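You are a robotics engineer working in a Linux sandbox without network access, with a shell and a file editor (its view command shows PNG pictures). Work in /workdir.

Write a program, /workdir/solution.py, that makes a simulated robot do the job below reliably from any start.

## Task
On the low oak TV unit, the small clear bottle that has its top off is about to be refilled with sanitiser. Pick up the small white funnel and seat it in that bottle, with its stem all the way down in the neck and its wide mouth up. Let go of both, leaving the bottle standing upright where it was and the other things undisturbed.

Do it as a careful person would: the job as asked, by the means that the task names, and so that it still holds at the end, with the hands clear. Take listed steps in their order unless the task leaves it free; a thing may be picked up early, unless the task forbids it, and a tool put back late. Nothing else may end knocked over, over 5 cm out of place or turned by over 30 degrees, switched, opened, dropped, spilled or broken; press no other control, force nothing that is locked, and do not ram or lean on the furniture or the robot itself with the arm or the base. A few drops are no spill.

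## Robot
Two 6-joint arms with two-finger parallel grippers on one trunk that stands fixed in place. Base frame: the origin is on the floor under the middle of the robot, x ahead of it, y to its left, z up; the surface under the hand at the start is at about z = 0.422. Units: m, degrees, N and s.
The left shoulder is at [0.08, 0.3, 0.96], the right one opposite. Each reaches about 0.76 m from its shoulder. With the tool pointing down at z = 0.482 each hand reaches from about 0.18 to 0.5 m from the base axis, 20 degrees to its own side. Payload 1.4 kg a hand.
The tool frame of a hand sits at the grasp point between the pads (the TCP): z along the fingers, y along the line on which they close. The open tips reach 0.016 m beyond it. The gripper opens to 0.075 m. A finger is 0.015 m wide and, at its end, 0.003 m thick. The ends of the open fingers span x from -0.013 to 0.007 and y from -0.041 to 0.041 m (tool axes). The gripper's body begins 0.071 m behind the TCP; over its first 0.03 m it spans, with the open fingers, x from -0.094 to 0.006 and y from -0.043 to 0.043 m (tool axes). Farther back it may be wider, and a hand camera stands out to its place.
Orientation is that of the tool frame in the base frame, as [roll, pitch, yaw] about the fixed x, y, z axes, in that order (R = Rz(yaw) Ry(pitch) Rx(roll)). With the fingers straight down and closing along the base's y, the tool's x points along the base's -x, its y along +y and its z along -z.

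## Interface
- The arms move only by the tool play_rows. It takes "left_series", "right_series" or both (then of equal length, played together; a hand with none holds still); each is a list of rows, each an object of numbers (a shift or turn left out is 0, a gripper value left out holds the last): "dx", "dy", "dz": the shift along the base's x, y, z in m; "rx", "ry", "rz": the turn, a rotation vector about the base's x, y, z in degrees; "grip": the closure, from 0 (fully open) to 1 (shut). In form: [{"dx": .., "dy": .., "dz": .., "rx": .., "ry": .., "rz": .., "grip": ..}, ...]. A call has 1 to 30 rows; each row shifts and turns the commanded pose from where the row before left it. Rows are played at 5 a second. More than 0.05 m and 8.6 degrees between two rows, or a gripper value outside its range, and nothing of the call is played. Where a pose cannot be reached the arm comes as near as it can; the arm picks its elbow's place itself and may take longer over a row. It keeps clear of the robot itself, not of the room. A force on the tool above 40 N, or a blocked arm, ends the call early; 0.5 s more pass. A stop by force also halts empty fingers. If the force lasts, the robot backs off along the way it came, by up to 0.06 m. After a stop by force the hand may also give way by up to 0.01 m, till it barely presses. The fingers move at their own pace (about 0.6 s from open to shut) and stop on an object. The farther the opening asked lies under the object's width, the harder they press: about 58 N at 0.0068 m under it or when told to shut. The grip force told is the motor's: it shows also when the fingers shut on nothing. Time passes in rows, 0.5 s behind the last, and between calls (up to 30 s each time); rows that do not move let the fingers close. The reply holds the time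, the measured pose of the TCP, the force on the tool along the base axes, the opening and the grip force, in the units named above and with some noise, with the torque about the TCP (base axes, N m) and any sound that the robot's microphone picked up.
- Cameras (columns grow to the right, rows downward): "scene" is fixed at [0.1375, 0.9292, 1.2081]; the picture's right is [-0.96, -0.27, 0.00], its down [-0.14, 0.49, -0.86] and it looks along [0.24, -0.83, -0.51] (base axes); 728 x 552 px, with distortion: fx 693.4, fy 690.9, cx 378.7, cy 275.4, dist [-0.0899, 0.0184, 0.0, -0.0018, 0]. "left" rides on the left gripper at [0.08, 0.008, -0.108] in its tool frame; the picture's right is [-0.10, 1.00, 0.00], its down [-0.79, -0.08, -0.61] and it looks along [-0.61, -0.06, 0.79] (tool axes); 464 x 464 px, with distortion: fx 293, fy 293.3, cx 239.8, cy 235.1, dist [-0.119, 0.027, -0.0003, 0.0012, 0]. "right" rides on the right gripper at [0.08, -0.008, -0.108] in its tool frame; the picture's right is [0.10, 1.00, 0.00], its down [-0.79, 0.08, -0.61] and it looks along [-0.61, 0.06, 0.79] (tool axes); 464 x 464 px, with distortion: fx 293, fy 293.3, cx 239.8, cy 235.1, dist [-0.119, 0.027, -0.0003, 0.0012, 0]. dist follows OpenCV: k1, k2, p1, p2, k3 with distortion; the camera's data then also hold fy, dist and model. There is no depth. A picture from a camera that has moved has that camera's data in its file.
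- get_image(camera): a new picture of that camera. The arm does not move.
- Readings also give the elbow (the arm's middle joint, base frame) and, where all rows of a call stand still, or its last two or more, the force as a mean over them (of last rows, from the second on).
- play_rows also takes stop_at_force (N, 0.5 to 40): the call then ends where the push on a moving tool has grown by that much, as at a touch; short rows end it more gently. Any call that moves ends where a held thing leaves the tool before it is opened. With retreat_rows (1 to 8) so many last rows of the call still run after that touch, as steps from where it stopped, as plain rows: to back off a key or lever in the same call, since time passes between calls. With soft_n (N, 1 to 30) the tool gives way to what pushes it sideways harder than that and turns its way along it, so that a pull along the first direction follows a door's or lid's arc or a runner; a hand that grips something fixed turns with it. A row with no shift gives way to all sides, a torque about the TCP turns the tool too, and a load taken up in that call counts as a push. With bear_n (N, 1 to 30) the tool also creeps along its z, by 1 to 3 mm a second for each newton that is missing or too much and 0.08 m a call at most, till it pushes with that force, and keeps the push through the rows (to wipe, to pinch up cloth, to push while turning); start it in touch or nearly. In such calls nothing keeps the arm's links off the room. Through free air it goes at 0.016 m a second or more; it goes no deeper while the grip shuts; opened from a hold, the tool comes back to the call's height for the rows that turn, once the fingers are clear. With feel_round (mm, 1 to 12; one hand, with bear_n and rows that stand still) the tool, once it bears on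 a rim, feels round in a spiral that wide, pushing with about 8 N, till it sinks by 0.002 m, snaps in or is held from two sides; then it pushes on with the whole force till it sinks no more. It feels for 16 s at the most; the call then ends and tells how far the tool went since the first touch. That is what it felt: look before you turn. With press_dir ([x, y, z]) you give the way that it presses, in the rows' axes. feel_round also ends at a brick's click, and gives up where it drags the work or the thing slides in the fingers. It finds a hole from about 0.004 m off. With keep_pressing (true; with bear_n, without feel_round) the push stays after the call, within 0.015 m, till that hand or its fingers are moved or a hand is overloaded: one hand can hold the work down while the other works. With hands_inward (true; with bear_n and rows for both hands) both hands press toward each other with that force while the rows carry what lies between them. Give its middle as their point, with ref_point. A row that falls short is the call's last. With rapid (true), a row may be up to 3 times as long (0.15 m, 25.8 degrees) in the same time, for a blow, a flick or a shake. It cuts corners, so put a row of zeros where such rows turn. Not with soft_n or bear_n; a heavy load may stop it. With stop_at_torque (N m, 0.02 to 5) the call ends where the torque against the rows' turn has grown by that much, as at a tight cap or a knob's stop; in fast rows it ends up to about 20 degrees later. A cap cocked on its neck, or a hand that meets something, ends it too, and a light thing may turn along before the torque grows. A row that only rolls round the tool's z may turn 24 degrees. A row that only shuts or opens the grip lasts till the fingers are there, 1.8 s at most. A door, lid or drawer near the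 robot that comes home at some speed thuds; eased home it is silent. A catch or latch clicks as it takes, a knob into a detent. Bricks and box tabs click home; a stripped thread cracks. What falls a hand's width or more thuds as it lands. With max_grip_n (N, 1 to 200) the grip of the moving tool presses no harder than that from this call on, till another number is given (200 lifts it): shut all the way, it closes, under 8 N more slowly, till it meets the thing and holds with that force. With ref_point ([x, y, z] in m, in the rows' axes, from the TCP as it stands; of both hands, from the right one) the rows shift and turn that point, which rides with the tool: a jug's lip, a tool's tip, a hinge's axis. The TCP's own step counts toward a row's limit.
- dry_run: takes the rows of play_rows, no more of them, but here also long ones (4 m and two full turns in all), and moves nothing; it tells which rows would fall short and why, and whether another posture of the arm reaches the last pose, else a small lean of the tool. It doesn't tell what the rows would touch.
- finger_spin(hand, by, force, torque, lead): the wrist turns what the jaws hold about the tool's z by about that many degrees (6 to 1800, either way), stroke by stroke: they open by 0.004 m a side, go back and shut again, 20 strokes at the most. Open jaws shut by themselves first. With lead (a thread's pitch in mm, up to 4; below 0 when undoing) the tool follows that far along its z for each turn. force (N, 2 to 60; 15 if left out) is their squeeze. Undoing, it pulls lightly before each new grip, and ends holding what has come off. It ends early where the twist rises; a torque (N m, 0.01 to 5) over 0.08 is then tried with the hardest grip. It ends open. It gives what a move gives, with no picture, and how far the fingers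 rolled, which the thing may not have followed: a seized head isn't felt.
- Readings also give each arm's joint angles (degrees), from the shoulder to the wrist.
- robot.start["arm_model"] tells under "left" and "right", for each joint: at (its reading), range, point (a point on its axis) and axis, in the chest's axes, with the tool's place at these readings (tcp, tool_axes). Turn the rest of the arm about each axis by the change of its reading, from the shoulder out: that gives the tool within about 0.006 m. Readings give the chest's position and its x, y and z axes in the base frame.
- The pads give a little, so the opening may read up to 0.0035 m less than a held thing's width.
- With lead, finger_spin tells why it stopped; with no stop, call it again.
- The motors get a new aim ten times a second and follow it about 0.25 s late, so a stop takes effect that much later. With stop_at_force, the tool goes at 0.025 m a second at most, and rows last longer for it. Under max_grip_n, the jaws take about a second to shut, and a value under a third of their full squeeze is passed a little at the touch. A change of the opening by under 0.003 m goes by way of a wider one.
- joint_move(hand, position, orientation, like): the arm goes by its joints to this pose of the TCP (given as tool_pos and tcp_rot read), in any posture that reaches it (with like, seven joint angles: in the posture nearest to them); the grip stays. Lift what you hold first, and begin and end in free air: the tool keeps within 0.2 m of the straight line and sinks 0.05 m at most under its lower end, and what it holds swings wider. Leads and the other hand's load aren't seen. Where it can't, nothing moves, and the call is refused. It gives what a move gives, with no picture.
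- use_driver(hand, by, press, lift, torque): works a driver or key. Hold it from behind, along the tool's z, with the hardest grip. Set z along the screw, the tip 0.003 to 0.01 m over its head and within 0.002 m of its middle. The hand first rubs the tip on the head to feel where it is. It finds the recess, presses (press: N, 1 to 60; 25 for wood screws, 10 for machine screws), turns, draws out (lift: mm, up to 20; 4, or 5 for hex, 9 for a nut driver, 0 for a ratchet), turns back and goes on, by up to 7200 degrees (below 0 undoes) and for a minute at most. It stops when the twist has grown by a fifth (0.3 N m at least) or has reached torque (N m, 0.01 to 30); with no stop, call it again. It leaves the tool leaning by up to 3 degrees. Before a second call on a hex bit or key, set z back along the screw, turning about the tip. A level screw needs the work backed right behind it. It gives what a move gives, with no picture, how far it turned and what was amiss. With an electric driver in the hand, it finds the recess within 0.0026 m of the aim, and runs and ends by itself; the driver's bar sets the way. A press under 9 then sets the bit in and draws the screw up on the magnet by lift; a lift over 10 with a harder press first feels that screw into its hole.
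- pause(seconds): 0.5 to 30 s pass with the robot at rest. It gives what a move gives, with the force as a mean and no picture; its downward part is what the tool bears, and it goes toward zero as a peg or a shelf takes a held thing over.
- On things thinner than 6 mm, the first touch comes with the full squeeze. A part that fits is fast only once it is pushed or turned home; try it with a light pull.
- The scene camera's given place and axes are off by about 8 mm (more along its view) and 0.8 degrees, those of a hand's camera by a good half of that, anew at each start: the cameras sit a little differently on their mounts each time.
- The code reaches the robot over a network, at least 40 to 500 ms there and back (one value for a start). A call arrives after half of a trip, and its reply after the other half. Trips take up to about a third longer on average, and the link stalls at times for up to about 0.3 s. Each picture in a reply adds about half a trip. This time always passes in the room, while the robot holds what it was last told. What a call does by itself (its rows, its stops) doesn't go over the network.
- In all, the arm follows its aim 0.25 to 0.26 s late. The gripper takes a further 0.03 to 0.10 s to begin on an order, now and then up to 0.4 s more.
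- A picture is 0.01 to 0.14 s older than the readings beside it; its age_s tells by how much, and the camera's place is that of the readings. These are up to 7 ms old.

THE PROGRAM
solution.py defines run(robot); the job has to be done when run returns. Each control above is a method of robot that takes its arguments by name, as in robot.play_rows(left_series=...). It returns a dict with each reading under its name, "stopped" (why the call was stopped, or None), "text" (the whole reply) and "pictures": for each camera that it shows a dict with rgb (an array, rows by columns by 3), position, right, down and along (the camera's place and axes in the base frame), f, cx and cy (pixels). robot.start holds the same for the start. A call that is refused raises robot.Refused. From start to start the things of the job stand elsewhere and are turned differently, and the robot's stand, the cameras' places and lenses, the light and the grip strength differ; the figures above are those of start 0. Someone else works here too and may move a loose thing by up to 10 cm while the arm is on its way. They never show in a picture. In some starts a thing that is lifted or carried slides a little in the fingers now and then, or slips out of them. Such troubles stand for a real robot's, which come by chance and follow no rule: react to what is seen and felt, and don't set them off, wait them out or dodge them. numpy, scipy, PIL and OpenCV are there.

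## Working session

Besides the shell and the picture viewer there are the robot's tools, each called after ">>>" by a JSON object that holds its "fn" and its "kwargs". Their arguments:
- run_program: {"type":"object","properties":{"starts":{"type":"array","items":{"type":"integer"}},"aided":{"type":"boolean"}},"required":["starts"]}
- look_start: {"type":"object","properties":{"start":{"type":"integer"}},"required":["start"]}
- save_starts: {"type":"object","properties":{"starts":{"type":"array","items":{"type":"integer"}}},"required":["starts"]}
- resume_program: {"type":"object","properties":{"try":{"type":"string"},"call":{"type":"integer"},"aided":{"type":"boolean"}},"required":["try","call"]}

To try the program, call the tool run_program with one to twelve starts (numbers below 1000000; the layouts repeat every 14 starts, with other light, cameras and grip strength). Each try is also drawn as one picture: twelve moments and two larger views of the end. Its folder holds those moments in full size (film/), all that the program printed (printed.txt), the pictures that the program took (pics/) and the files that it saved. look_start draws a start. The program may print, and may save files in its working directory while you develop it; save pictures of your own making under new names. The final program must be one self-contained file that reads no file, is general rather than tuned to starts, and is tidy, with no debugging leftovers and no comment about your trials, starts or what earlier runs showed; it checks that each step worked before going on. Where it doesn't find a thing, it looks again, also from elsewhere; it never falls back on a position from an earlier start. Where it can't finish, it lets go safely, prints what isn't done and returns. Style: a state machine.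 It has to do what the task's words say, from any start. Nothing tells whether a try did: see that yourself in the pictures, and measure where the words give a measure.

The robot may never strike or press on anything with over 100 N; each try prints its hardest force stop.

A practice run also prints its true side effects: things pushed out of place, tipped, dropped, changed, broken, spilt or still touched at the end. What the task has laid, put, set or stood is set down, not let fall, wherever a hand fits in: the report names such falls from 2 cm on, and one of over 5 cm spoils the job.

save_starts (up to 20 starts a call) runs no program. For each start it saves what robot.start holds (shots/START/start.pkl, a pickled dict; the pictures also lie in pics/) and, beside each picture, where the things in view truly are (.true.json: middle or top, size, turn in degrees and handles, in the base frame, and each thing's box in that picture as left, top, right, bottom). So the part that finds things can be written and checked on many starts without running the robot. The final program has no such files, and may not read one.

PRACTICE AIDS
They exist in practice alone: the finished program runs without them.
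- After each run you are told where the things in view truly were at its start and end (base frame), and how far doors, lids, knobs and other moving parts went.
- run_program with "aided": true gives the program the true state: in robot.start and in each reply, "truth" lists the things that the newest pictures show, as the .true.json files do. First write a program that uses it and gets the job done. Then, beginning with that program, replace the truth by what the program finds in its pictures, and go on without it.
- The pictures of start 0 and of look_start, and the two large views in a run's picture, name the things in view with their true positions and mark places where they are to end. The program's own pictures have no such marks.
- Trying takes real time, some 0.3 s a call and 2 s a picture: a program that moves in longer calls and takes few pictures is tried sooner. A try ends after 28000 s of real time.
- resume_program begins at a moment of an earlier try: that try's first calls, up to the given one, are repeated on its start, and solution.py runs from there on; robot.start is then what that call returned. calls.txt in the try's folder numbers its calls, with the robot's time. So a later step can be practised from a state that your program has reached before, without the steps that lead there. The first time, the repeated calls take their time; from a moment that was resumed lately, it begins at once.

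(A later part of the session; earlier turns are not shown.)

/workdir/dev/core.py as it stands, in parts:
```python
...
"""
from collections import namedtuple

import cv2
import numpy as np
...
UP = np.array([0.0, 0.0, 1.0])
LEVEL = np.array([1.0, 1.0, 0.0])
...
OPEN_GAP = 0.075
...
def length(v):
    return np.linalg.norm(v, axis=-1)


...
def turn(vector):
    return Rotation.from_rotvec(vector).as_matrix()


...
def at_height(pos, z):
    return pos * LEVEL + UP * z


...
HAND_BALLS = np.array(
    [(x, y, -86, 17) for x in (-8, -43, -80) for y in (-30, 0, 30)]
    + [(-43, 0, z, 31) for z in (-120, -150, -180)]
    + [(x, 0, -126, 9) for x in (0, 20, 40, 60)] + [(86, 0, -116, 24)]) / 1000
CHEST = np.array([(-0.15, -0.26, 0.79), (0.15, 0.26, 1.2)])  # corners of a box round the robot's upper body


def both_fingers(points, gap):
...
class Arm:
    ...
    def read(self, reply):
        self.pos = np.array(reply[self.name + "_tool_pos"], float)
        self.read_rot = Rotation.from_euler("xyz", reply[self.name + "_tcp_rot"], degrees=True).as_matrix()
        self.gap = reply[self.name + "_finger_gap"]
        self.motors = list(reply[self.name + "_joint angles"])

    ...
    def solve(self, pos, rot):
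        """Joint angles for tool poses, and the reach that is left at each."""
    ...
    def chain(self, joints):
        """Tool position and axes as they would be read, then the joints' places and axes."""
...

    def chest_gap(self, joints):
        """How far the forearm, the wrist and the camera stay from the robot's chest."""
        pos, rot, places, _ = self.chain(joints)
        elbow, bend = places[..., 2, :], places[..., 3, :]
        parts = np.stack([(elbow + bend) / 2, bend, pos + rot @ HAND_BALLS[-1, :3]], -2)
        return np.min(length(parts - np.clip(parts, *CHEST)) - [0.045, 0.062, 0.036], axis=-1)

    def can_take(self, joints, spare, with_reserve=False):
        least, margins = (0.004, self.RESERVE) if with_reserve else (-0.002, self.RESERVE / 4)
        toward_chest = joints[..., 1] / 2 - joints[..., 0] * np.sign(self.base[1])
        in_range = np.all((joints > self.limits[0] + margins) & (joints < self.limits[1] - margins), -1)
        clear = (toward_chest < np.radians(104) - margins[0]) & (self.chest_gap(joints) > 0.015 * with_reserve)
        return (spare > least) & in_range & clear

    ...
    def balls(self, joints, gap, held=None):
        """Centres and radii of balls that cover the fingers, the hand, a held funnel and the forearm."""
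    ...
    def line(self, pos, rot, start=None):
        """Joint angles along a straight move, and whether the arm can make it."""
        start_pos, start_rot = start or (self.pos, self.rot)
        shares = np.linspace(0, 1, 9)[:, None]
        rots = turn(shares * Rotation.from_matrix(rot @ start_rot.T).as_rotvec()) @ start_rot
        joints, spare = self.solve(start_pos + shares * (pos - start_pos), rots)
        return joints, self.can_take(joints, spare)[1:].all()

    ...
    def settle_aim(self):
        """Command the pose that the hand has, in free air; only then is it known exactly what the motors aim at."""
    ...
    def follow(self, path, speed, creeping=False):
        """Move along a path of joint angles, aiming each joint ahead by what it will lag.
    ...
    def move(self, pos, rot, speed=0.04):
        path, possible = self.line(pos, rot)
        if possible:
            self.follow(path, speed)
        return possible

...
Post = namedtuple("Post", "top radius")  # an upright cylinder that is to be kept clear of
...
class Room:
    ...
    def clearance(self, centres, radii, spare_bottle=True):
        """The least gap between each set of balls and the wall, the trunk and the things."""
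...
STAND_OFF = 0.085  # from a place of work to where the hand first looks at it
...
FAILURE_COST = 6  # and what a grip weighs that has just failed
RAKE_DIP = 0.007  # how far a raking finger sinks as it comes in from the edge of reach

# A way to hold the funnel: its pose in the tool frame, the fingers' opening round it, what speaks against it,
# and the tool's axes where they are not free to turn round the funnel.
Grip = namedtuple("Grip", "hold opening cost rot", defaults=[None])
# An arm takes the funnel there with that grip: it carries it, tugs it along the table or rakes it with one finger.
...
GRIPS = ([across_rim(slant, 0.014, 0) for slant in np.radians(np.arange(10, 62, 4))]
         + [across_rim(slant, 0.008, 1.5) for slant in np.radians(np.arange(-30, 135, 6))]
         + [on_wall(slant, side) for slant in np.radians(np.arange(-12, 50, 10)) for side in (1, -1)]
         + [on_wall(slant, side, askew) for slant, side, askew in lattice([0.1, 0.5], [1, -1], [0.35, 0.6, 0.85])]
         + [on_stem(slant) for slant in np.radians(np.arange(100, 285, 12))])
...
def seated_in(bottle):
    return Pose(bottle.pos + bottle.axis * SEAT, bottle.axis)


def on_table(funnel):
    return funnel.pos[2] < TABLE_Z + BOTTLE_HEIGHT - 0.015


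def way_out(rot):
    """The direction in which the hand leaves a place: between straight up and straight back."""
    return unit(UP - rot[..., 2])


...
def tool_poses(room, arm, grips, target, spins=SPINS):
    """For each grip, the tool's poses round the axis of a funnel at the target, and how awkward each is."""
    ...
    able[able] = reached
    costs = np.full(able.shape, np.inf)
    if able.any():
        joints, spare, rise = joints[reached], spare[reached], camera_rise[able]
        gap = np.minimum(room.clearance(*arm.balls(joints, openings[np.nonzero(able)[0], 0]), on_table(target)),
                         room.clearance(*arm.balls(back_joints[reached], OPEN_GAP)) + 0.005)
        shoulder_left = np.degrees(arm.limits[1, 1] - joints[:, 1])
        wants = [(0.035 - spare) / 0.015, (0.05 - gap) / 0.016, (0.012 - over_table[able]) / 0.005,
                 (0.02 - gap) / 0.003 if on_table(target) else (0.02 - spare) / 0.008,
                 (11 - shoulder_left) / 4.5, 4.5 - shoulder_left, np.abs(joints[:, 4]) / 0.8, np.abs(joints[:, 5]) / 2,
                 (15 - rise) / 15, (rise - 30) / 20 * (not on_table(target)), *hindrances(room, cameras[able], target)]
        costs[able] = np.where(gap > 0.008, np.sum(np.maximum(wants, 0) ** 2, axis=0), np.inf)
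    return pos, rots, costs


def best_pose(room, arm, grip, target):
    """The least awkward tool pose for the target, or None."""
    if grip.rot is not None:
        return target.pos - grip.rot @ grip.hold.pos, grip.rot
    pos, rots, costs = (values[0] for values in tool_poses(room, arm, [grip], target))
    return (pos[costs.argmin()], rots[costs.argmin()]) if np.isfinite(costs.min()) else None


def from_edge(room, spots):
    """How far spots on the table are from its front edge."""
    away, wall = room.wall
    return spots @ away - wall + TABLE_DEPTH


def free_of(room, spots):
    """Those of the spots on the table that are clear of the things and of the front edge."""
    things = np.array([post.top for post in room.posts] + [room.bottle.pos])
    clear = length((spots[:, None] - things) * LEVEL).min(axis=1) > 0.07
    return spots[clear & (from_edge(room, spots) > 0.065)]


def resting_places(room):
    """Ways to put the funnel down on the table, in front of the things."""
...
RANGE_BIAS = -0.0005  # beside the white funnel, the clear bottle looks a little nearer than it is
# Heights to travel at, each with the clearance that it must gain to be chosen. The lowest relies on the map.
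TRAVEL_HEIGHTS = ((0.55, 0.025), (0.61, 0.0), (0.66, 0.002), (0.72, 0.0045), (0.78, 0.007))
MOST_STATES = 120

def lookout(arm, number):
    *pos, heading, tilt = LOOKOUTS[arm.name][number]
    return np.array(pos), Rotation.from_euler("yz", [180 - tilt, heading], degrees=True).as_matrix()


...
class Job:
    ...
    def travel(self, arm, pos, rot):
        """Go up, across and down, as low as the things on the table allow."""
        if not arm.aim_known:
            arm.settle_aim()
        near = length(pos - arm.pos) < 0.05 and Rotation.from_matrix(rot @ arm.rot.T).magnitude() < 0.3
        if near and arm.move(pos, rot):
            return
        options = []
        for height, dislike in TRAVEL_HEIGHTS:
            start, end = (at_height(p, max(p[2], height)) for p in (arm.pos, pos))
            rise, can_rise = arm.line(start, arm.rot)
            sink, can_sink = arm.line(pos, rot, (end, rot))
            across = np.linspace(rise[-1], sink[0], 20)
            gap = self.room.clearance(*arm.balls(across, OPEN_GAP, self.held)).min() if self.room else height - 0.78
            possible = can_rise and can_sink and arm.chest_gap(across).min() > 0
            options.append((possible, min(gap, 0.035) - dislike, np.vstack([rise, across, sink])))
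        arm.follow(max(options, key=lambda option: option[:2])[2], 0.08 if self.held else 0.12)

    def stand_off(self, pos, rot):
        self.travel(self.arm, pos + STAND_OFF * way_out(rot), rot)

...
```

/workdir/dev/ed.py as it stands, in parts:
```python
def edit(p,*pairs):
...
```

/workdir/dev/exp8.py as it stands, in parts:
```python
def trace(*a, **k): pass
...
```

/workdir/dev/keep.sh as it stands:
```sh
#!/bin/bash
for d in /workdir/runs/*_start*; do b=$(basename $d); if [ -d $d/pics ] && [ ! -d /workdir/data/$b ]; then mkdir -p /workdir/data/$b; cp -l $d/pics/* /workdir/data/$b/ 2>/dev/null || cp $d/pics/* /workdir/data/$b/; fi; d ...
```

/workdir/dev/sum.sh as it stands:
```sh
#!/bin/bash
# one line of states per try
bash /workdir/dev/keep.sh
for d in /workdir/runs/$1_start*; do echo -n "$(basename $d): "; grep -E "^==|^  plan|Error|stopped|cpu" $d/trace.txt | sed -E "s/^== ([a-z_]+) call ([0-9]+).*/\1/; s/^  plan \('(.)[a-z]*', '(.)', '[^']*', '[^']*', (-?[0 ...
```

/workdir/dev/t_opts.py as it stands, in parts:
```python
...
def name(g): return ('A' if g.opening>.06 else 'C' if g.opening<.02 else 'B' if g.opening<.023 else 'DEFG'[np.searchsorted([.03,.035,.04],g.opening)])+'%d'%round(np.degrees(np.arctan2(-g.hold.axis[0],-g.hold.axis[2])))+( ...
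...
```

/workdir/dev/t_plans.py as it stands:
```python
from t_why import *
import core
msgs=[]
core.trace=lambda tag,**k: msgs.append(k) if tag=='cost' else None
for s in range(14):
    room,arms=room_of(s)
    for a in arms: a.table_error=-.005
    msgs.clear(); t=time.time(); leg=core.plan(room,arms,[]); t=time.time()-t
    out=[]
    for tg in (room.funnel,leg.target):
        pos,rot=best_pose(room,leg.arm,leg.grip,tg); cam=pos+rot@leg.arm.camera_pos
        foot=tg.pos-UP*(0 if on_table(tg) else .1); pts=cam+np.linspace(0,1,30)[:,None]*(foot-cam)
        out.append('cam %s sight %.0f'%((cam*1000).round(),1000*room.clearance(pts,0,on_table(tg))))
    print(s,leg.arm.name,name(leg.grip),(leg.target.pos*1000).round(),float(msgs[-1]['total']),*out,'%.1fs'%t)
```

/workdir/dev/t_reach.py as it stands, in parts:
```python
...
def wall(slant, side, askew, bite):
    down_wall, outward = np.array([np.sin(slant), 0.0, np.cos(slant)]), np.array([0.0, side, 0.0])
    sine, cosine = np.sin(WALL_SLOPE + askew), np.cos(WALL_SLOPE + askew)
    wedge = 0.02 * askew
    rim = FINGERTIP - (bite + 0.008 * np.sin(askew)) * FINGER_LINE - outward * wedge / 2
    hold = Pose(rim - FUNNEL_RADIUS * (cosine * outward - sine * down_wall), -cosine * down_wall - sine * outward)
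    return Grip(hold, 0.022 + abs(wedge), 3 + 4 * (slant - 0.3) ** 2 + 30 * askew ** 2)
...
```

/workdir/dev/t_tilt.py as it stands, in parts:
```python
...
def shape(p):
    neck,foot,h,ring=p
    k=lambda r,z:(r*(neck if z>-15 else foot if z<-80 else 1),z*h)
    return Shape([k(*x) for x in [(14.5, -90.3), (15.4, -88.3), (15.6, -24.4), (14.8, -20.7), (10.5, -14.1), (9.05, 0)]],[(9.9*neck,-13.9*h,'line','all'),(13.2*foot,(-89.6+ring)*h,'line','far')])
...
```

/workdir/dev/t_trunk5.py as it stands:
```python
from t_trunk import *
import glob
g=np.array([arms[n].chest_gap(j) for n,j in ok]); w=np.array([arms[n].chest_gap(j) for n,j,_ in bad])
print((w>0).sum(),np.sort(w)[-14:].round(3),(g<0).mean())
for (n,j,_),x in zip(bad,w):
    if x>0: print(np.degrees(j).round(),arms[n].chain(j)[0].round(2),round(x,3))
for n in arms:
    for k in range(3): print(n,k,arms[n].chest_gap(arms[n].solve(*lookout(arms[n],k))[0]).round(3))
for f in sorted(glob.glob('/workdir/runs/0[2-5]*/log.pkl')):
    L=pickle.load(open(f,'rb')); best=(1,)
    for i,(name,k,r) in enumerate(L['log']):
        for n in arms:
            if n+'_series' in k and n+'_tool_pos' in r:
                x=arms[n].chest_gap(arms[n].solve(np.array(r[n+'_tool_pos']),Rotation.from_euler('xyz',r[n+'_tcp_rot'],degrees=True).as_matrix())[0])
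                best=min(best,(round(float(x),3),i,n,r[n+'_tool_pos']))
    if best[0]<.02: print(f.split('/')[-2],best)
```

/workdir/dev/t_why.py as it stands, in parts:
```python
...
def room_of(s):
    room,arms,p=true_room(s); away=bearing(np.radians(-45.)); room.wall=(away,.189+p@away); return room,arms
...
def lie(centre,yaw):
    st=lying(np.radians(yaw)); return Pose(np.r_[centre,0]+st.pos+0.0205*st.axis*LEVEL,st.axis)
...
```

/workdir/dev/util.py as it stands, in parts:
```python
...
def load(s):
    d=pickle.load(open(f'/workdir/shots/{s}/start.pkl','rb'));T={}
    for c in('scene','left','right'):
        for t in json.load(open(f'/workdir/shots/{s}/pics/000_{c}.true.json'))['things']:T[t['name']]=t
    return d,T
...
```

>>> {"fn": "resume_program", "kwargs": {"try": "052_start2023", "call": 67, "aided": true}}

```text
start 2023: the program ran to its end; ended at 757 s after 168 calls; force stops 0; side effects: unit white spray tipped; unit gel tipped; funnel tipped; funnel on the floor; unit gel was pushed out of place; unit white spray was pushed out of place; picture: runs/055_start2023/film.png
truly, at the start (base frame, m): small funnel middle [0.602, 0.188, 0.445], turned -130.0 degrees; small white-topped spray bottle middle [0.499, 0.015, 0.467], turned -10.0 degrees; large black pump head middle [0.409, -0.158, 0.654], slid to -0.0 (shut 0.0, open 0.014); large black pump top middle [0.405, -0.163, 0.531], turned 165.0 degrees; large black-topped pump bottle middle [0.405, -0.163, 0.52], turned 165.0 degrees; small pink pump middle [0.565, -0.005, 0.533], slid to -0.0 (shut 0.0, open 0.006); pink pump top middle [0.561, -0.001, 0.474], turned -41.0 degrees; small pink-topped lotion bottle middle [0.561, -0.001, 0.467], turned -41.0 degrees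; pink spray button middle [0.623, 0.057, 0.533], slid to -0.0 (shut 0.0, open 0.005); pink spray top middle [0.623, 0.057, 0.475], turned -35.0 degrees; small pink-topped spray bottle middle [0.623, 0.057, 0.467], turned -35.0 degrees
truly, at the end (base frame, m): small funnel middle [0.299, -0.036, 0.013], turned 98.0 degrees; small white-topped spray bottle middle [0.566, 0.113, 0.438], turned -39.0 degrees
truly, parts that move: large black pump head slides from 0 (shut) to 14 (open) mm: -0 at the start, -0 to -0 on the way, -0 at the end; small pink pump slides from 0 (shut) to 6 (open) mm: -0 at the start, -0 to -0 on the way, -0 at the end; pink spray button slides from 0 (shut) to 5 (open) mm: -0 at the start, -0 to -0 on the way, -0 at the end; white spray button slides from 0 (shut) to 5 (open) mm: -0 at the start, -0 to -0 on the way, -0 at the end
Not done: the funnel is not seated in the bottle, as no hand can take it there.
```

```bash
cd /workdir; bash dev/sum.sh 055; grep -E "plan|cost|stopped|range" runs/055_start2023/trace.txt | cut -c1-150
```

```text
055_start2023: survey choose (rB-2>538) approach reach (rA-30>444) grip carry set_down put_back   stopped why <run_path>.Stopped: out of reach rethink recover choose (rA-11>469) carry set_down survey choose (none) survey choose (none) survey choose (none) survey choose (lR29>444) approach survey choose (none) survey choose (none) give_up cpu 312 t=725
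  cost total 9.2 rest 0.0
  plan ('right', 'B', '[-2.7 -21.4 16.4]', '[3.1 -45.4 -89.0]', -2, '[493.4 10.8 538.5][0.0 0.0]')
  cost total 33.6 rest 14.0
  plan ('right', 'A', '[-1.4 0.0 8.4]', '[50.0 0.0 -86.6]', -30, '[389.6 -13.1 444.2]<yaw 180 tilt 67>')
  stopped why <run_path>.Stopped: out of reach
  cost total 13.7 rest 10.2
  plan ('right', 'A', '[-7.0 -0.9 5.5]', '[18.5 -12.1 -97.5]', -11, '[383.8 12.0 469.5][0.0 0.0]')
  plan None
  plan None
  plan None
  rake choice [612.1 165.9 461.5] gap 11 cost 0.1 stroke [26.3 53.9 0.0]
  plan ('left', 'R', '[12.8 -35.3 26.0]', '[-7.8 -98.7 -14.2]', 29, '[635.9 177.5 444.2]<yaw -113 tilt 67>')
  plan None
  plan None
```

```bash
cd /workdir; cat runs/055_start2023/trace.txt | sed -E "s/B \[[^']*\['.*\] \(/(/; s/ TB\[499, 15\] t0//" | cut -c1-190 | sed -n '1,75p'
```

```text
== survey call 0 t=0 left [375.5 -10.8 518.3] gap 74.5 held None
  follow move [-64.6 340.1 282.7] miss [-1.3 -0.4 0.6] jm [-0.1 -0.2 0.2 0.1 0.1 -0.2] lag [0.3 -0.6 0.1 0.3 0.2 -0.2]
  follow move [-0.6 0.9 -2.1] miss [-2.7 -0.1 -0.8] jm [0.0 0.0 0.3 0.1 0.1 -0.1] lag [-0.2 0.8 -0.7 0.4 0.2 -0.3]
  follow move [111.4 -229.4 -21.2] miss [-2.8 1.1 -1.5] jm [-0.0 -0.1 0.5 -0.1 -0.1 -0.0] lag [-0.1 0.9 -0.9 0.5 -0.2 -0.3]
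  follow move [-106.9 229.5 21.2] miss [0.2 1.0 1.7] jm [0.0 -0.5 0.2 0.0 0.3 0.0] lag [0.2 -0.3 0.2 -0.5 -0.0 0.3]
  follow move [82.4 200.0 -19.3] miss [-2.5 0.0 -1.1] jm [0.2 0.2 0.1 0.2 0.0 0.2] lag [-0.0 0.6 -0.4 0.2 -0.3 0.1]
  follow move [-77.7 -199.9 21.3] miss [1.4 -0.2 0.2] jm [-0.0 -0.4 0.4 -0.7 -0.1 0.0] lag [-0.2 -0.4 -0.0 0.2 -0.2 -0.4]
  room F [356.3 -42.5 444.2]<yaw -120 tilt 67> (-46, np.float64(0.582))  TF[373, -24, 435] t67
== choose call 14 t=220 left [310.2 331.0 801.7] gap 74.5 held None
  cost total 9.2 rest 0.0
  plan ('right', 'B', '[-2.7 -21.4 16.4]', '[3.1 -45.4 -89.0]', -2, '[493.4 10.8 538.5][0.0 0.0]')
  follow move [-0.2 -1.0 -1.7] miss [-0.9 -0.7 -0.6] jm [0.0 -0.1 0.3 -0.3 -0.2 -0.1] lag [0.0 0.9 -0.6 -0.2 -0.1 0.2]
== approach call 15 t=251 right [281.4 -300.2 800.2] gap 75.0 held None
  follow move [23.2 248.7 -266.2] miss [0.4 0.5 -0.4] jm [0.1 -0.0 -0.2 0.3 -0.3 0.2] lag [0.0 0.8 -0.1 -0.8 0.0 0.1]
  #17 find_near F 0.90 [345.3 -20.7 452.6]<yaw -147 tilt 72> d[-11.0 21.9 8.4]  TF[364, -18, 435] t67 TB[566, 113] t90
== reach call 17 t=257 right [304.4 -51.6 533.0] gap 75.0 held None
  cost total 33.6 rest 14.0
  plan ('right', 'A', '[-1.4 0.0 8.4]', '[50.0 0.0 -86.6]', -30, '[389.6 -13.1 444.2]<yaw 180 tilt 67>')
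  follow move [5.6 12.4 -2.6] miss [0.9 2.5 1.0] jm [0.2 0.0 -0.1 -0.6 -0.1 0.2] lag [0.0 0.8 -0.3 0.1 -0.2 -0.6]
  follow move [-1.2 -2.1 3.9] miss [-2.4 -3.2 -0.9] jm [-0.1 0.1 0.5 -0.1 0.2 -0.1] lag [-0.1 -0.9 -0.2 0.6 0.1 0.3]
  #21 track F 0.97 [342.0 -26.2 448.9]<yaw -146 tilt 71> d[1.8 -2.2 -0.1]  TF[364, -18, 435] t67 TB[566, 113] t90
  follow move [11.0 3.5 -34.0] miss [-0.3 0.2 -0.8] jm [0.2 0.2 -0.2 0.1 -0.2 0.1] lag [-0.3 0.6 -0.1 -0.5 0.5 -0.5]
  #23 track F 0.92 [338.0 -28.9 446.8]<yaw -147 tilt 71> d[0.2 0.2 -0.0]  TF[364, -18, 435] t67 TB[566, 113] t90
  follow move [5.5 3.8 -27.0] miss [-0.3 -0.4 -1.3] jm [0.1 0.3 -0.3 0.1 -0.2 0.0] lag [0.1 0.5 -0.0 -0.5 -0.1 -0.3]
  #25 track F 0.77 [337.6 -27.4 445.3]<yaw -145 tilt 68> d[2.3 3.3 -0.1]  TF[364, -18, 435] t67 TB[566, 113] t90
  follow move [10.9 5.9 -19.2] miss [-1.0 -0.4 -1.2] jm [0.2 0.2 -0.2 0.3 -0.4 0.3] lag [-0.4 0.6 -0.1 0.1 0.7 -0.6]
  #27 track F 0.97 [339.7 -27.9 447.1]<yaw -144 tilt 58> d[2.3 -0.4 1.9]  TF[364, -18, 435] t67 TB[566, 113] t90
== grip call 27 t=277 right [330.3 -31.4 449.3] gap 60.3 held None
  grip miss [-4.8 -2.7 -0.5]
  follow move [3.7 0.6 2.2] miss [-0.1 -1.5 -0.7] jm [-0.2 -0.0 0.0 0.4 0.1 -0.3] lag [-0.3 0.6 -0.2 -0.4 -0.1 -0.4]
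  follow move [1.0 1.4 0.9] miss [0.8 -0.3 0.5] jm [-0.1 -0.1 0.1 -0.2 0.0 -0.1] lag [-0.2 0.6 -0.2 -0.2 -0.0 -0.3]
  follow move [-0.5 0.5 -0.2] miss [-0.4 -0.8 -0.6] jm [0.1 0.2 -0.0 -0.2 -0.2 -0.0] lag [-0.3 0.4 -0.2 0.1 0.2 -0.3]
  follow move [0.3 0.8 0.3] miss [0.2 0.0 -0.1] jm [0.0 -0.0 -0.1 0.2 -0.1 0.0] lag [-0.3 0.4 -0.1 -0.2 0.3 -0.3]
  #32 track F 0.83 [339.2 -27.5 449.2]<yaw -142 tilt 65> d[-0.8 0.3 0.5]  TF[364, -18, 435] t67 TB[566, 113] t90
  grip miss [-1.2 0.6 -2.8]
  shut gap 0.0456
  follow move [-0.0 -0.0 20.0] miss [-0.8 -0.4 -0.0] jm [0.1 -0.1 0.1 0.1 0.0 -0.1] lag [0.1 -0.7 0.2 -0.5 -0.3 -0.2]
  #39 track F 0.87 [341.2 -27.4 468.8]<yaw -141 tilt 70> d[2.5 0.5 -1.1]  TF[364, -20, 455] t67 TB[566, 113] t90
== carry call 39 t=294 right [334.1 -31.7 471.8] gap 45.6 held [-3.3 -0.3 8.1]<yaw -13 tilt 156>
  follow move [16.3 19.5 55.1] miss [-1.4 0.4 0.2] jm [0.2 -0.0 0.3 -0.4 -0.1 0.3] lag [-0.1 0.8 -0.7 -0.0 -0.2 0.0]
  #42 track F 0.90 [356.3 -12.7 522.6]<yaw 179 tilt 70> d[0.6 -0.0 -0.4]  TF[381, -20, 508] t64 TB[566, 113] t90
== set_down call 42 t=302 right [347.9 -11.7 526.7] gap 45.6 held [-3.5 -0.3 8.8]<yaw -11 tilt 154>
  follow move [33.5 -0.6 -43.6] miss [-1.1 2.2 0.6] jm [0.3 -0.1 0.1 -0.2 0.1 -0.0] lag [-0.4 0.9 -0.4 0.7 0.2 -0.3]
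  #44 track F 0.98 [388.2 -12.5 483.6]<yaw -173 tilt 53> d[0.4 -1.5 4.6]  TF[412, -22, 482] t104 TB[566, 113] t90
== put_back call 45 t=308 right [380.3 -10.2 483.6] gap 44.7 held [-7.0 -0.9 5.5]<yaw -33 tilt 167>
  follow move [37.8 20.3 2.1] miss [-3.3 -1.2 -3.3] jm [0.1 0.5 0.3 -0.6 0.5 -0.5] lag [-0.2 -1.3 -0.6 1.1 -0.8 0.8]
  stopped why <run_path>.Stopped: out of reach
== rethink call 47 t=316 right [355.0 -19.6 599.3] gap 44.7 held [-7.0 -0.9 5.5]<yaw -33 tilt 167>
== recover call 47 t=316 right [355.0 -19.6 599.3] gap 44.7 held [-7.0 -0.9 5.5]<yaw -33 tilt 167>
  follow move [-0.1 -0.1 34.9] miss [-4.2 -2.7 -4.1] jm [0.2 0.6 0.4 -0.6 0.1 -0.4] lag [-0.0 -1.4 -0.1 1.0 -0.4 0.0]
  follow move [-21.4 -4.4 55.7] miss [-4.0 -2.3 -3.8] jm [0.0 0.5 0.6 -0.8 0.8 -0.7] lag [0.2 -1.3 -0.3 1.2 -1.1 1.1]
== choose call 50 t=323 right [325.4 -29.0 682.1] gap 44.7 held [-7.0 -0.9 5.5]<yaw -33 tilt 167>
  cost total 13.7 rest 10.2
  plan ('right', 'A', '[-7.0 -0.9 5.5]', '[18.5 -12.1 -97.5]', -11, '[383.8 12.0 469.5][0.0 0.0]')
== carry call 50 t=323 right [325.4 -29.0 682.1] gap 44.7 held [-7.0 -0.9 5.5]<yaw -33 tilt 167>
  follow move [54.5 35.6 -121.2] miss [0.5 -0.6 0.0] jm [-0.1 -0.0 0.1 -0.2 -0.0 -0.1] lag [-0.1 0.8 -0.5 -0.3 0.3 -0.3]
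  #54 track F 0.82 [375.2 8.9 555.6][-2.4 -2.9] d[0.4 -0.4 1.6]  TF[361, 12, 536] t57 TB[566, 113] t90
== set_down call 54 t=338 right [379.9 6.0 560.6] gap 44.7 held [-6.2 -0.9 4.1]<yaw -20 tilt 170>
  follow move [8.9 3.4 -51.6] miss [-1.8 -0.7 -0.9] jm [0.1 0.0 0.3 -0.2 0.1 0.1] lag [-0.3 0.8 -0.6 0.6 0.2 -0.4]
  #56 track F 0.88 [381.2 12.3 500.9][4.9 0.3] d[-0.8 0.6 -2.3]  TF[367, 14, 485] t58 TB[566, 113] t90
  follow move [2.0 -0.3 -18.4] miss [-0.5 -0.5 -0.1] jm [0.0 -0.0 0.1 0.0 0.0 0.2] lag [0.2 0.8 -0.4 -0.5 -0.3 0.1]
  #58 track F 0.88 [382.9 12.0 482.0][-0.0 0.0] d[0.0 0.0 0.1]  TF[372, 12, 464] t54 TB[566, 113] t90
  follow move [0.9 0.0 -9.0] miss [0.3 -1.1 -0.8] jm [-0.2 0.1 -0.2 0.3 0.1 -0.3] lag [-0.0 0.7 -0.1 0.2 0.0 -0.0]
  follow move [-11.3 1.8 18.8] miss [-2.6 -3.0 -1.3] jm [0.0 -0.0 0.6 -0.1 0.1 0.0] lag [0.2 -0.8 -0.3 0.6 -0.4 0.3]
  follow move [-7.4 -0.1 59.6] miss [-0.9 -1.7 -1.5] jm [-0.1 0.1 0.3 -0.3 0.2 -0.0] lag [0.3 -0.9 0.0 0.8 -0.5 0.4]
== survey call 63 t=354 right [366.6 4.1 556.1] gap 74.3 held None
  follow move [-86.6 -304.1 243.9] miss [-0.5 -0.0 0.9] jm [-0.0 -0.3 0.1 0.1 0.0 0.0] lag [-0.1 -0.5 0.2 0.3 0.3 0.3]
  follow move [0.9 0.7 0.6] miss [-2.2 0.1 -1.4] jm [-0.1 0.3 0.1 0.1 0.1 0.1] lag [-0.0 0.5 -0.4 0.3 0.2 0.2]
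  follow move [80.4 200.1 -20.9] miss [-1.6 0.2 -0.3] jm [0.2 0.1 -0.1 0.3 0.0 0.1] lag [0.0 0.7 -0.3 0.1 -0.3 0.3]
  follow move [-78.7 -200.1 20.5] miss [0.7 0.3 0.4] jm [0.1 -0.2 0.1 -0.2 -0.1 0.1] lag [-0.3 -0.6 0.3 -0.3 -0.2 -0.5]
  follow move [112.5 -230.1 -19.1] miss [-2.0 -0.1 -1.0] jm [0.0 0.2 0.0 0.3 -0.4 0.2] lag [-0.2 0.6 -0.3 0.2 0.1 -0.5]
  follow move [-107.7 230.6 20.6] miss [1.1 0.1 0.9] jm [-0.0 -0.1 -0.2 0.1 0.1 -0.0] lag [0.2 -0.7 0.5 -0.5 0.2 0.4]
  room F [768.7 66.2 444.2]<yaw 60 tilt 67> (-50, np.float64(0.578))  TF[299, -36, 13] t67 TB[566, 113] t90
== choose call 75 t=379 right [280.7 -299.7 800.4] gap 74.3 held None
  plan None
```

View /workdir/runs/055_start2023/film.png

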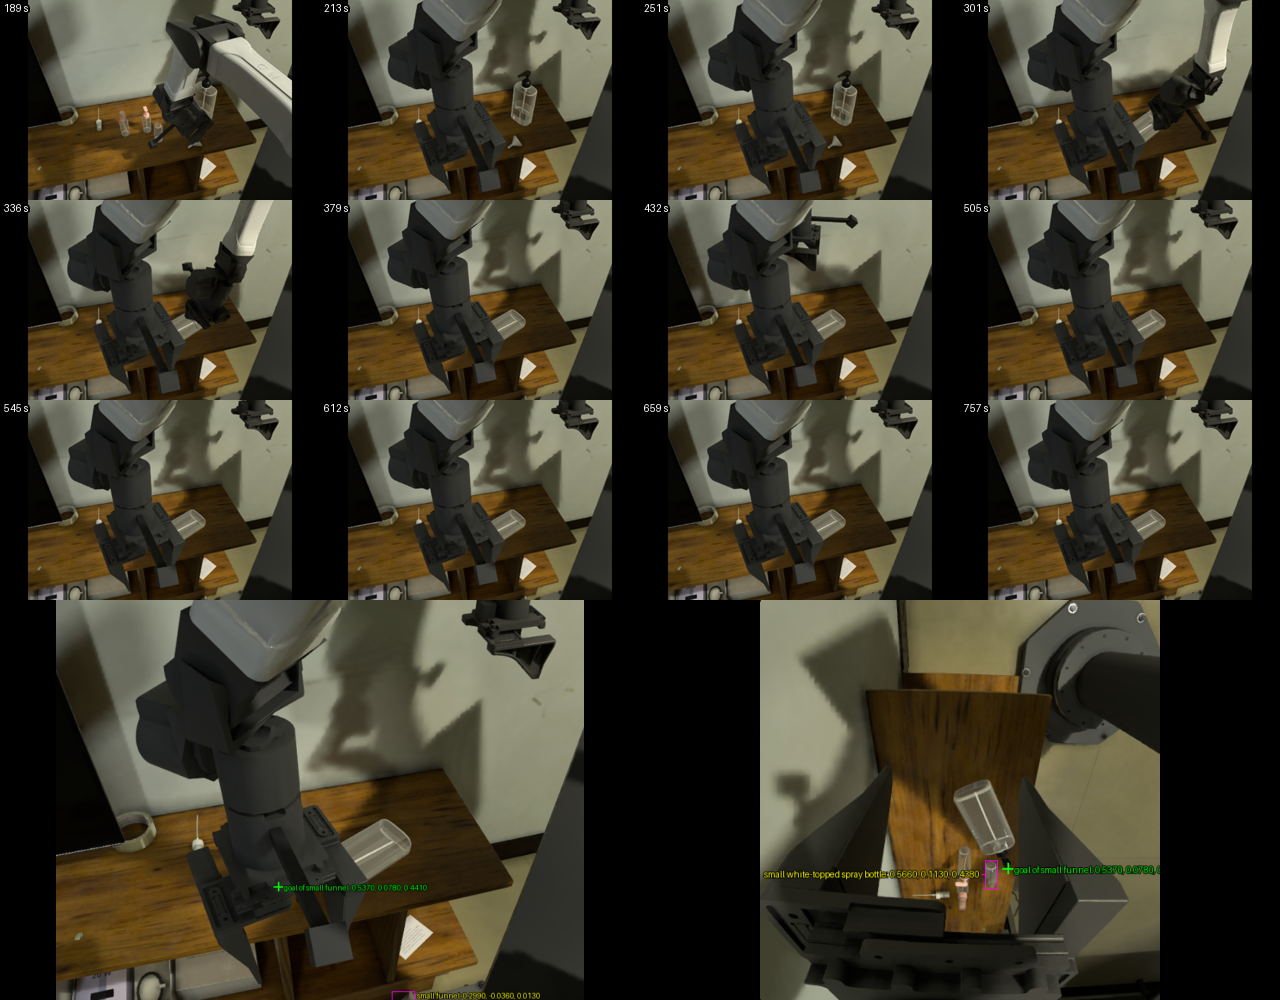

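```bash
cd /workdir; cat src/e_room.py; sed -n 1,40p dev/t_why.py; grep "room F" runs/055_start2023/trace.txt | head -1
```

```text
# ---------------------------------------------------------------- the room

Sighting = namedtuple("Sighting", "kind score pose first_pos pink")
Post = namedtuple("Post", "top radius")  # an upright cylinder that is to be kept clear of

STANCES = [STANDING, UPSIDE_DOWN] + [lying(angle) for angle in np.arange(24) * np.pi / 12]
PINK = 0.033  # a bottle whose top is pinker than this has its cap on


def sightings(view):
    found = {"funnel": scan(view, FUNNEL, STANCES), "bottle": scan(view, BOTTLE, [BOTTLE_STANDING]),
             "pump": scan_pump(view)}
    return [Sighting(kind, score, pose, pose.pos, cap_pinkness(view, pose))
            for kind in found for score, pose in found[kind][:5]]


def turned_with(view, pos, turns):
    """Where a place that the view shows lies at its height, if the camera is truly turned so."""
    rays = (pos - view.pos) @ np.swapaxes(turns, -1, -2)
    return view.pos + rays * (pos - view.pos)[..., 2:] / rays[..., 2:]


def alike(a, b):
    return a.kind == b.kind and a.pose.axis @ b.pose.axis > 0.85


def register(views):
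    """Turn each view till what it shows falls on what the others show, since no camera is quite true."""
    vectors = lattice(*[np.radians(np.arange(-7, 7.1, 0.7))] * 3)
    turns = turn(vectors)
    seen = [sightings(view) for view in views]
    fixes = [np.eye(3)] * len(views)
    for spread in (0.04, 0.025, 0.016, 0.016):
        for i, view in enumerate(views):
            scores = -60 * dot(vectors, vectors) * length(view.pos - np.r_[np.mean(TABLE_AREA, axis=0), TABLE_Z]) ** 2
            for s in seen[i]:
                places = turned_with(view, s.first_pos, turns)
                for others in seen[:i] + seen[i + 1:]:
                    votes = [(o.score - 0.5) * np.exp(-(length(places - o.pose.pos) / spread) ** 2)
                             for o in others if alike(s, o)]
                    scores += (s.score - 0.5) * np.max(votes + [0 * scores], axis=0)
            fixes[i] = turns[scores.argmax()]
            seen[i] = [s._replace(pose=Pose(turned_with(view, s.first_pos, fixes[i]), s.pose.axis)) for s in seen[i]]
    for view, fix in zip(views, fixes):
        view.axes = fix @ view.axes
    return sum(seen, [])


class Room:
    """What stands on the table, put together from several pictures and the obstacles seen before."""

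    def __init__(self, views, known_posts=()):
        groups = self._group(register(views))
        drift = np.median([s.pose.pos - s.first_pos for group in groups for s in group] or [0 * UP], axis=0)
        for view in views:
            view.pos = view.pos - drift
        self.wall = find_wall(views)
        self.funnel, self.bottle, self.posts = None, None, []
        taken = []

        def is_new(pos):
            return all(length((pos - other) * LEVEL) > 0.028 for other in taken)

        for group in groups:
            kind, axis = group[0].kind, unit(np.sum([s.pose.axis for s in group], axis=0))
            pos = np.mean([s.pose.pos for s in group], axis=0) - drift
            if not is_new(pos):
                continue
            taken.append(pos)
            if kind == "pump":
                self.posts += [Post(at_height(pos, TABLE_Z + 0.2), 0.045), Post(at_height(pos, TABLE_Z + 0.25), 0.035)]
            elif kind == "funnel":
                self.funnel = self.funnel or Pose(at_height(pos, group[0].pose.pos[2]), axis)
            elif not self.bottle and np.median([s.pink for s in group if s.pink is not None] or [1]) < PINK:
                self.bottle = Pose(pos, UP)
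            else:
                self.posts.append(Post(pos + UP * 0.033, 0.018))
        self.posts += [post for post in known_posts if is_new(post.top)]

    @staticmethod
    def _group(seen):
        """Sightings of one thing from different sides, the surest things first."""
        groups = []
        for s in sorted(seen, key=lambda s: -s.score):
            for group in groups:
                if alike(s, group[0]) and length(s.pose.pos - group[0].pose.pos) < 0.022:
                    group.append(s)
                    break
            else:
                groups.append([s])
        sure = [group for group in groups if len(group) > 1 and group[0].score > 0.62]
        return sorted(sure, key=lambda group: -sum(s.score - 0.5 for s in group))

    def shift(self, by):
        by = by * LEVEL
        self.posts = [Post(top + by, radius) for top, radius in self.posts]
        self.bottle = self.bottle and Pose(self.bottle.pos + by, self.bottle.axis)
        self.wall = self.wall and (self.wall[0], self.wall[1] + self.wall[0] @ by)

    def clearance(self, centres, radii, spare_bottle=True):
        """The least gap between each set of balls and the wall, the trunk and the things."""
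        x, z = centres[..., 0], centres[..., 2]
        gaps = [np.maximum(x - 0.14, np.abs(z - 0.86) - 0.07), length(centres * LEVEL) - 0.11]
        if self.wall:
            gaps.append(self.wall[1] - centres @ self.wall[0])
        for top, radius in self.posts + ([Post(self.bottle.pos, 0.016)] if spare_bottle and self.bottle else []):
            beside, above = length((centres - top) * LEVEL) - radius, z - top[2]
            gaps.append(np.hypot(np.maximum(beside, 0), np.maximum(above, 0)))
        return (np.min(gaps, axis=0) - radii).min(axis=-1)
from t_opts import *
def room_of(s):
    room,arms,p=true_room(s); away=bearing(np.radians(-45.)); room.wall=(away,.189+p@away); return room,arms
def why(room,arm,grips,target,spins=SPINS):
    frames = np.array([frame_along(grip.hold.axis).T for grip in grips])
    rots = frame_along(target.axis) @ turn(spins[:, None] * UP) @ frames[:, None]
    pos = target.pos - np.einsum("gsij,gj->gsi", rots, [grip.hold.pos for grip in grips])
    openings = np.array([[grip.opening] for grip in grips]); upward = rots[..., 2, :]
    fingers = (upward * [1, 0, 1]) @ FINGER_FRAME.T - np.abs(upward[..., 1:2]) * (FINGER_FRAME[:, 1] + openings[..., None] / 2)
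    body = upward @ HAND_BALLS[:, :3].T - HAND_BALLS[:, 3] - 0.008
    over = pos[..., 2] + np.minimum(fingers.min(axis=-1), body.min(axis=-1)) - TABLE_Z
    G,S=np.nonzero((over>-.004)&(upward[...,2]<-.1)); p,r=pos[G,S],rots[G,S]
    q,sp=arm.solve(p,r); qb,spb=arm.solve(p+STAND_OFF*way_out(r),r)
    lim=lambda q:np.degrees(np.minimum(q-arm.limits[0],arm.limits[1]-q))
    gap=room.clearance(*arm.balls(q,openings[G,0])); gb=room.clearance(*arm.balls(qb,OPEN_GAP))
    v=np.column_stack([-over[G,S]*1000,(r[:,2,2]+.3)*50,(0.004-sp)*1000,(0.004-spb)*1000,4.5-lim(q).min(1),4.5-lim(qb).min(1),(0.008-gap)*1000,(0.003-gb)*1000])
    tot=np.maximum(v,0).sum(1)
    for k in np.argsort(tot)[:6]: print(arm.name[0],name(grips[G[k]]),round(np.degrees(spins[S[k]])),'tot %.1f'%tot[k],dict((n,round(x,1)) for n,x in zip('table down spare spareb lim limb gap gapb'.split(),v[k].tolist()) if x>0),np.degrees(q[k]).round())
def lie(centre,yaw):
    st=lying(np.radians(yaw)); return Pose(np.r_[centre,0]+st.pos+0.0205*st.axis*LEVEL,st.axis)
if __name__=='__main__':
  for s,c,yaw in((10,[.536,-.022],82),(9,[.634,.186],-91)):
    room,arms=room_of(s); print(s,np.degrees(arms[0].limits).round())
    for a in arms: why(room,a,GRIPS,lie(c,yaw))
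  room F [356.3 -42.5 444.2]<yaw -120 tilt 67> B [493.4 10.8 513.0][0.0 0.0] ['[623.2 50.6 546.0]', '[555.2 -8.6 546.0]', '[394.5 -159.3 622.0]', '[394.5 -159.3 672.0]'] (-46, np.float64(0.582))  TF[373, -24, 435] t67 TB[499, 15] t0
```

```bash
cd /workdir/dev; python3 - <<'E'
from ed import edit
edit('d_arm.py',
('''upper body
''','''upper body
WAIST = 0.11  # radius of the column under it
'''),
(('    def chest_gap(self','    def can_take('),
'''    def trunk_gap(self, joints):
        """How far the forearm, the wrist, the gripper's body and the camera stay from the robot's trunk."""
        pos, rot, places, _ = self.chain(joints)
        elbow, bend = places[..., 2, :], places[..., 3, :]
        parts = np.stack([(elbow + bend) / 2, bend] + [pos + rot @ ball[:3] for ball in HAND_BALLS[[7, -1]]], -2)
        gaps = np.minimum(length(parts - np.clip(parts, *CHEST)), length(parts * LEVEL) - WAIST)
        return np.min(gaps - [0.045, 0.062, 0.045, 0.036], axis=-1)

'''),
('self.chest_gap(joints)','self.trunk_gap(joints)'))
edit('e_room.py',
(('        """The least gap between each set','        for top, radius in self.posts +'),
'''        """The least gap between each set of balls and the wall and the things."""
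        gaps = [self.wall[1] - centres @ self.wall[0] if self.wall else np.ones(centres.shape[:-1])]
'''),
('radius, z - top[2]','radius, centres[..., 2] - top[2]'))
edit('f_plan.py',
('''                 (0.02 - gap) / 0.003 if on_table(target) else (0.02 - spare) / 0.008,
''','''                 (0.02 - gap) / 0.003 if on_table(target) else (0.02 - spare) / 0.008,
                 (0.045 - arm.trunk_gap(back_joints[reached])) / 0.012,
'''),
('''def from_edge(room, spots):''','''def route(room, arm, pos, rot, held):
    """Joint angles that take a hand up, across and down, as low and as directly as the things allow.

    Clearance ranks above reach, as a path that the arm can't follow only makes it stop.
    """
    options = []
    for leave, arrive in sorted(product(DETOURS, DETOURS), key=lambda detours: length(detours).sum()):
        for height, dislike in TRAVEL_HEIGHTS:
            rise, can_rise = arm.line(at_height(arm.pos + leave, max(arm.pos[2], height)), arm.rot)
            sink, can_sink = arm.line(pos, rot, (at_height(pos + arrive, max(pos[2], height)), rot))
            path = np.vstack([rise, np.linspace(rise[-1], sink[0], 20), sink])
            gap = room.clearance(*arm.balls(path[5:-5], OPEN_GAP, held)).min() if room else height - 0.76
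            possible = can_rise and can_sink and arm.trunk_gap(path[9:-9]).min() > 0.005
            options.append((gap > 0.012, possible and gap > 0, min(gap, 0.035) - dislike, path))
        clear, possible, score, path = max(options, key=lambda option: option[:3])
        if clear and possible and score > 0.015:
            break
    trace("route", tried=len(options), clear=clear, possible=possible, score=round(score * 1000))
    return path


def from_edge(room, spots):'''),
('''RAKE_DIP = 0.007  # how far a raking finger sinks as it comes in from the edge of reach
''','''RAKE_DIP = 0.007  # how far a raking finger sinks as it comes in from the edge of reach
# Heights to travel at, each with the clearance that it must gain to be chosen. The lowest relies on the map.
TRAVEL_HEIGHTS = ((0.55, 0.025), (0.61, 0.0), (0.66, 0.002), (0.72, 0.0045), (0.78, 0.007))
DETOURS = np.array([(0, 0, 0), (0.06, 0, 0), (0.05, 0.08, 0), (0.05, -0.08, 0), (0.12, 0, 0)])  # away from the trunk
'''))
edit('g_job.py',
(('# Heights to travel at','MOST_STATES'),''),
(('        """Go up, across and down','    def stand_off('),
'''        if not arm.aim_known:
            arm.settle_aim()
        near = length(pos - arm.pos) < 0.05 and Rotation.from_matrix(rot @ arm.rot.T).magnitude() < 0.3
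        if not (near and arm.move(pos, rot)):
            arm.follow(route(self.room, arm, pos, rot, self.held), 0.08 if self.held else 0.12)

'''))
edit('a_head.py',('from collections import namedtuple\n','from collections import namedtuple\nfrom itertools import product\n'))
E
python3 build.py; sed -i 's/chest_gap/trunk_gap/g' t_trunk5.py; python3 t_trunk5.py | head -16; cat > t_route.py <<'E'
from t_why import *
import core, collections
msgs=[]
core.trace=lambda tag,**k: msgs.append(k) if tag=='route' else None
rng=np.random.default_rng(0)
def put(a,pos,rot): a.pos=pos; a.read_rot=rot
res=collections.Counter(); t0=time.time()
for s in (0,3,5,9,12,13):
    room,arms=room_of(s)
    places=resting_places(room)
    extra=[lie([x,y],rng.uniform(0,360)) for x,y in free_of(room,np.c_[rng.uniform([.3,-.15],[.62,.22],(30,2)),np.zeros(30)])[:8,:2]]
    for tg in [places[i] for i in rng.choice(len(places),10)]+extra:
        for a in arms:
            c=core.tool_poses(room,a,GRIPS,tg)[2].min(1)
            good=np.nonzero(c<12)[0]
            for g in rng.choice(good,min(2,len(good)),replace=False):
                pos,rot=core.best_pose(room,a,GRIPS[g],tg); P=(pos+STAND_OFF*way_out(rot),rot)
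                goals=[('in',lookout(a,0),P,None),('out',P,lookout(a,0),None)]
                b=core.best_pose(room,a,GRIPS[g],seated_in(room.bottle))
                if b: goals.append(('carry',(pos+.02*UP,rot),(b[0]+STAND_OFF*way_out(b[1]),b[1]),GRIPS[g].hold))
                for kind,A,Bq,held in goals:
                    put(a,*A); core.route(room,a,*Bq,held); m=msgs[-1]
                    res[kind,bool(m['clear']),bool(m['possible']),m['tried']>5]+=1
                    if not(m['clear'] and m['possible']): print(s,kind,a.name,name(GRIPS[g]),round(c[g],1),P[0].round(2),m)
for k in sorted(res): print(k,res[k])
print(time.time()-t0)
E
timeout 550 python3 t_route.py | tail -50
```

```text
Counter({"the arm would meet the robot's body": 267, 'every row is in reach': 171, 'the arm would meet the other arm': 2}) 11606 267
10 [-0.003 -0.003 -0.002 -0.001  0.     0.001  0.001  0.002  0.002  0.003
  0.004  0.013  0.017  0.019] 0.06858521454420127
[-62.  64.  99.  57.  54.  18.] [0.28 0.2  0.74] 0.002
[-52.  44. 112.  68.  39.  90.] [0.28 0.24 0.79] 0.002
[-68.  61.  53.  89.   9.  61.] [ 0.26 -0.02  0.78] 0.001
[-53.  37. 107.  65.  22.  73.] [0.27 0.19 0.79] 0.017
[-61.  68.  77.  94.  23.  88.] [0.26 0.15 0.74] 0.001
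[-53.  41. 108.  67.  30.  64.] [0.27 0.22 0.79] 0.019
[-58.  56.  82.  71.  -1.  79.] [0.24 0.08 0.71] 0.013
[ 69.  67.  37.  84.  -2. -43.] [0.25 0.1  0.77] 0.003
[ 66.  57.  57.  89.  -4. -90.] [0.27 0.02 0.79] 0.004
[ 66.  64.  76.  92. -29. -43.] [ 0.25 -0.13  0.78] 0.0
left 0 0.067
left 1 0.144
left 2 0.075
('carry', True, True, False) 46
('carry', True, True, True) 9
('in', True, True, False) 239
('in', True, True, True) 2
('out', True, True, False) 239
('out', True, True, True) 2
9.918488502502441
```

```bash
cd /workdir/dev; cat > t_tmp.py <<'E'
from t_why import *
import core
core.trace=lambda tag,**k: print(tag,k)
L=pickle.load(open('/workdir/runs/055_start2023/log.pkl','rb'))
room,arms=room_of(7); a=arms[1]
room.posts=[Post(np.array(p)/1000,r) for p,r in (([623.2,50.6,546],.018),([555.2,-8.6,546],.018),([394.5,-159.3,622],.045),([394.5,-159.3,672],.035))]
n,k,r=L['log'][15]; a.read(L['log'][14][2]); p,R=a.pos,a.rot
for i,row in enumerate(k['right_series']):
    p=p+[row.get(c,0) for c in('dx','dy','dz')]; R=turn(np.radians([row.get(c,0) for c in('rx','ry','rz')]))@R
    j=a.solve(p,R)[0]
    if i%3==0: print(i,p.round(3),round(room.clearance(*a.balls(j[None],OPEN_GAP))[0]*1000),round(a.trunk_gap(j)*1000))
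path=core.route(room,a,p,R,None)
for j in path[::3]: print(a.chain(j)[0].round(3),round(room.clearance(*a.balls(j[None],OPEN_GAP))[0]*1000),round(a.trunk_gap(j)*1000))
E
python3 t_tmp.py; timeout 300 python3 t_plans.py | cut -c1-50
```

```text
0 [ 0.3 -0.3  0.8] 106 47
3 [ 0.3 -0.3  0.7] 90 62
6 [ 0.3 -0.2  0.7] 35 61
9 [ 0.4 -0.2  0.7] 7 71
12 [ 0.4 -0.2  0.6] 0 86
15 [ 0.4 -0.1  0.6] 0 62
18 [ 0.3 -0.1  0.6] 0 34
21 [ 0.3 -0.1  0.6] 5 10
24 [ 0.3 -0.1  0.5] 15 20
route {'tried': 125, 'clear': np.True_, 'possible': np.True_, 'score': 15}
[ 0.3 -0.3  0.8] 107 37
[ 0.3 -0.3  0.8] 107 37
[ 0.3 -0.3  0.8] 107 37
[ 0.3 -0.3  0.8] 107 37
[ 0.3 -0.3  0.8] 107 41
[ 0.3 -0.2  0.8] 93 46
[ 0.4 -0.2  0.8] 76 50
[ 0.4 -0.2  0.8] 76 52
[ 0.4 -0.1  0.8] 76 53
[ 0.4 -0.1  0.8] 89 52
[ 0.4 -0.1  0.7] 68 52
[ 0.4 -0.1  0.7] 14 31
[ 0.3 -0.1  0.6] 13 4
0 left A30 [486. -17. 538.] 0.3 cam [423. 196. 524
1 left A42 [354. -67. 538.] 0.2 cam [363. 131. 496
2 left A38 [479.  18. 470.] 15.4 cam [416. 182. 50
3 right A46 [435.  63. 538.] 4.9 cam [374. -23. 48
4 left A42 [453. -35. 538.] 0.4 cam [459. 225. 496
5 right A38 [541. -94. 538.] 4.0 cam [312.  18. 50
6 left A46 [ 414. -107.  538.] 1.7 cam [356. 135. 
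7 left A46 [499.  15. 538.] 1.4 cam [470. 224. 487
8 right A38 [557. -91. 538.] 5.1 cam [295. -59. 50
9 left A42 [477.  87. 538.] 1.0 cam [483. 272. 496
10 left B38+ [ 452. -163.  538.] 4.1 cam [409. 114
11 right A46 [ 626. -129.  538.] 7.3 cam [309. -43
12 left A30 [330. -32. 538.] 0.6 cam [425. 150. 52
13 right B28+ [639. -97. 538.] 9.6 cam [417. -78. 
```

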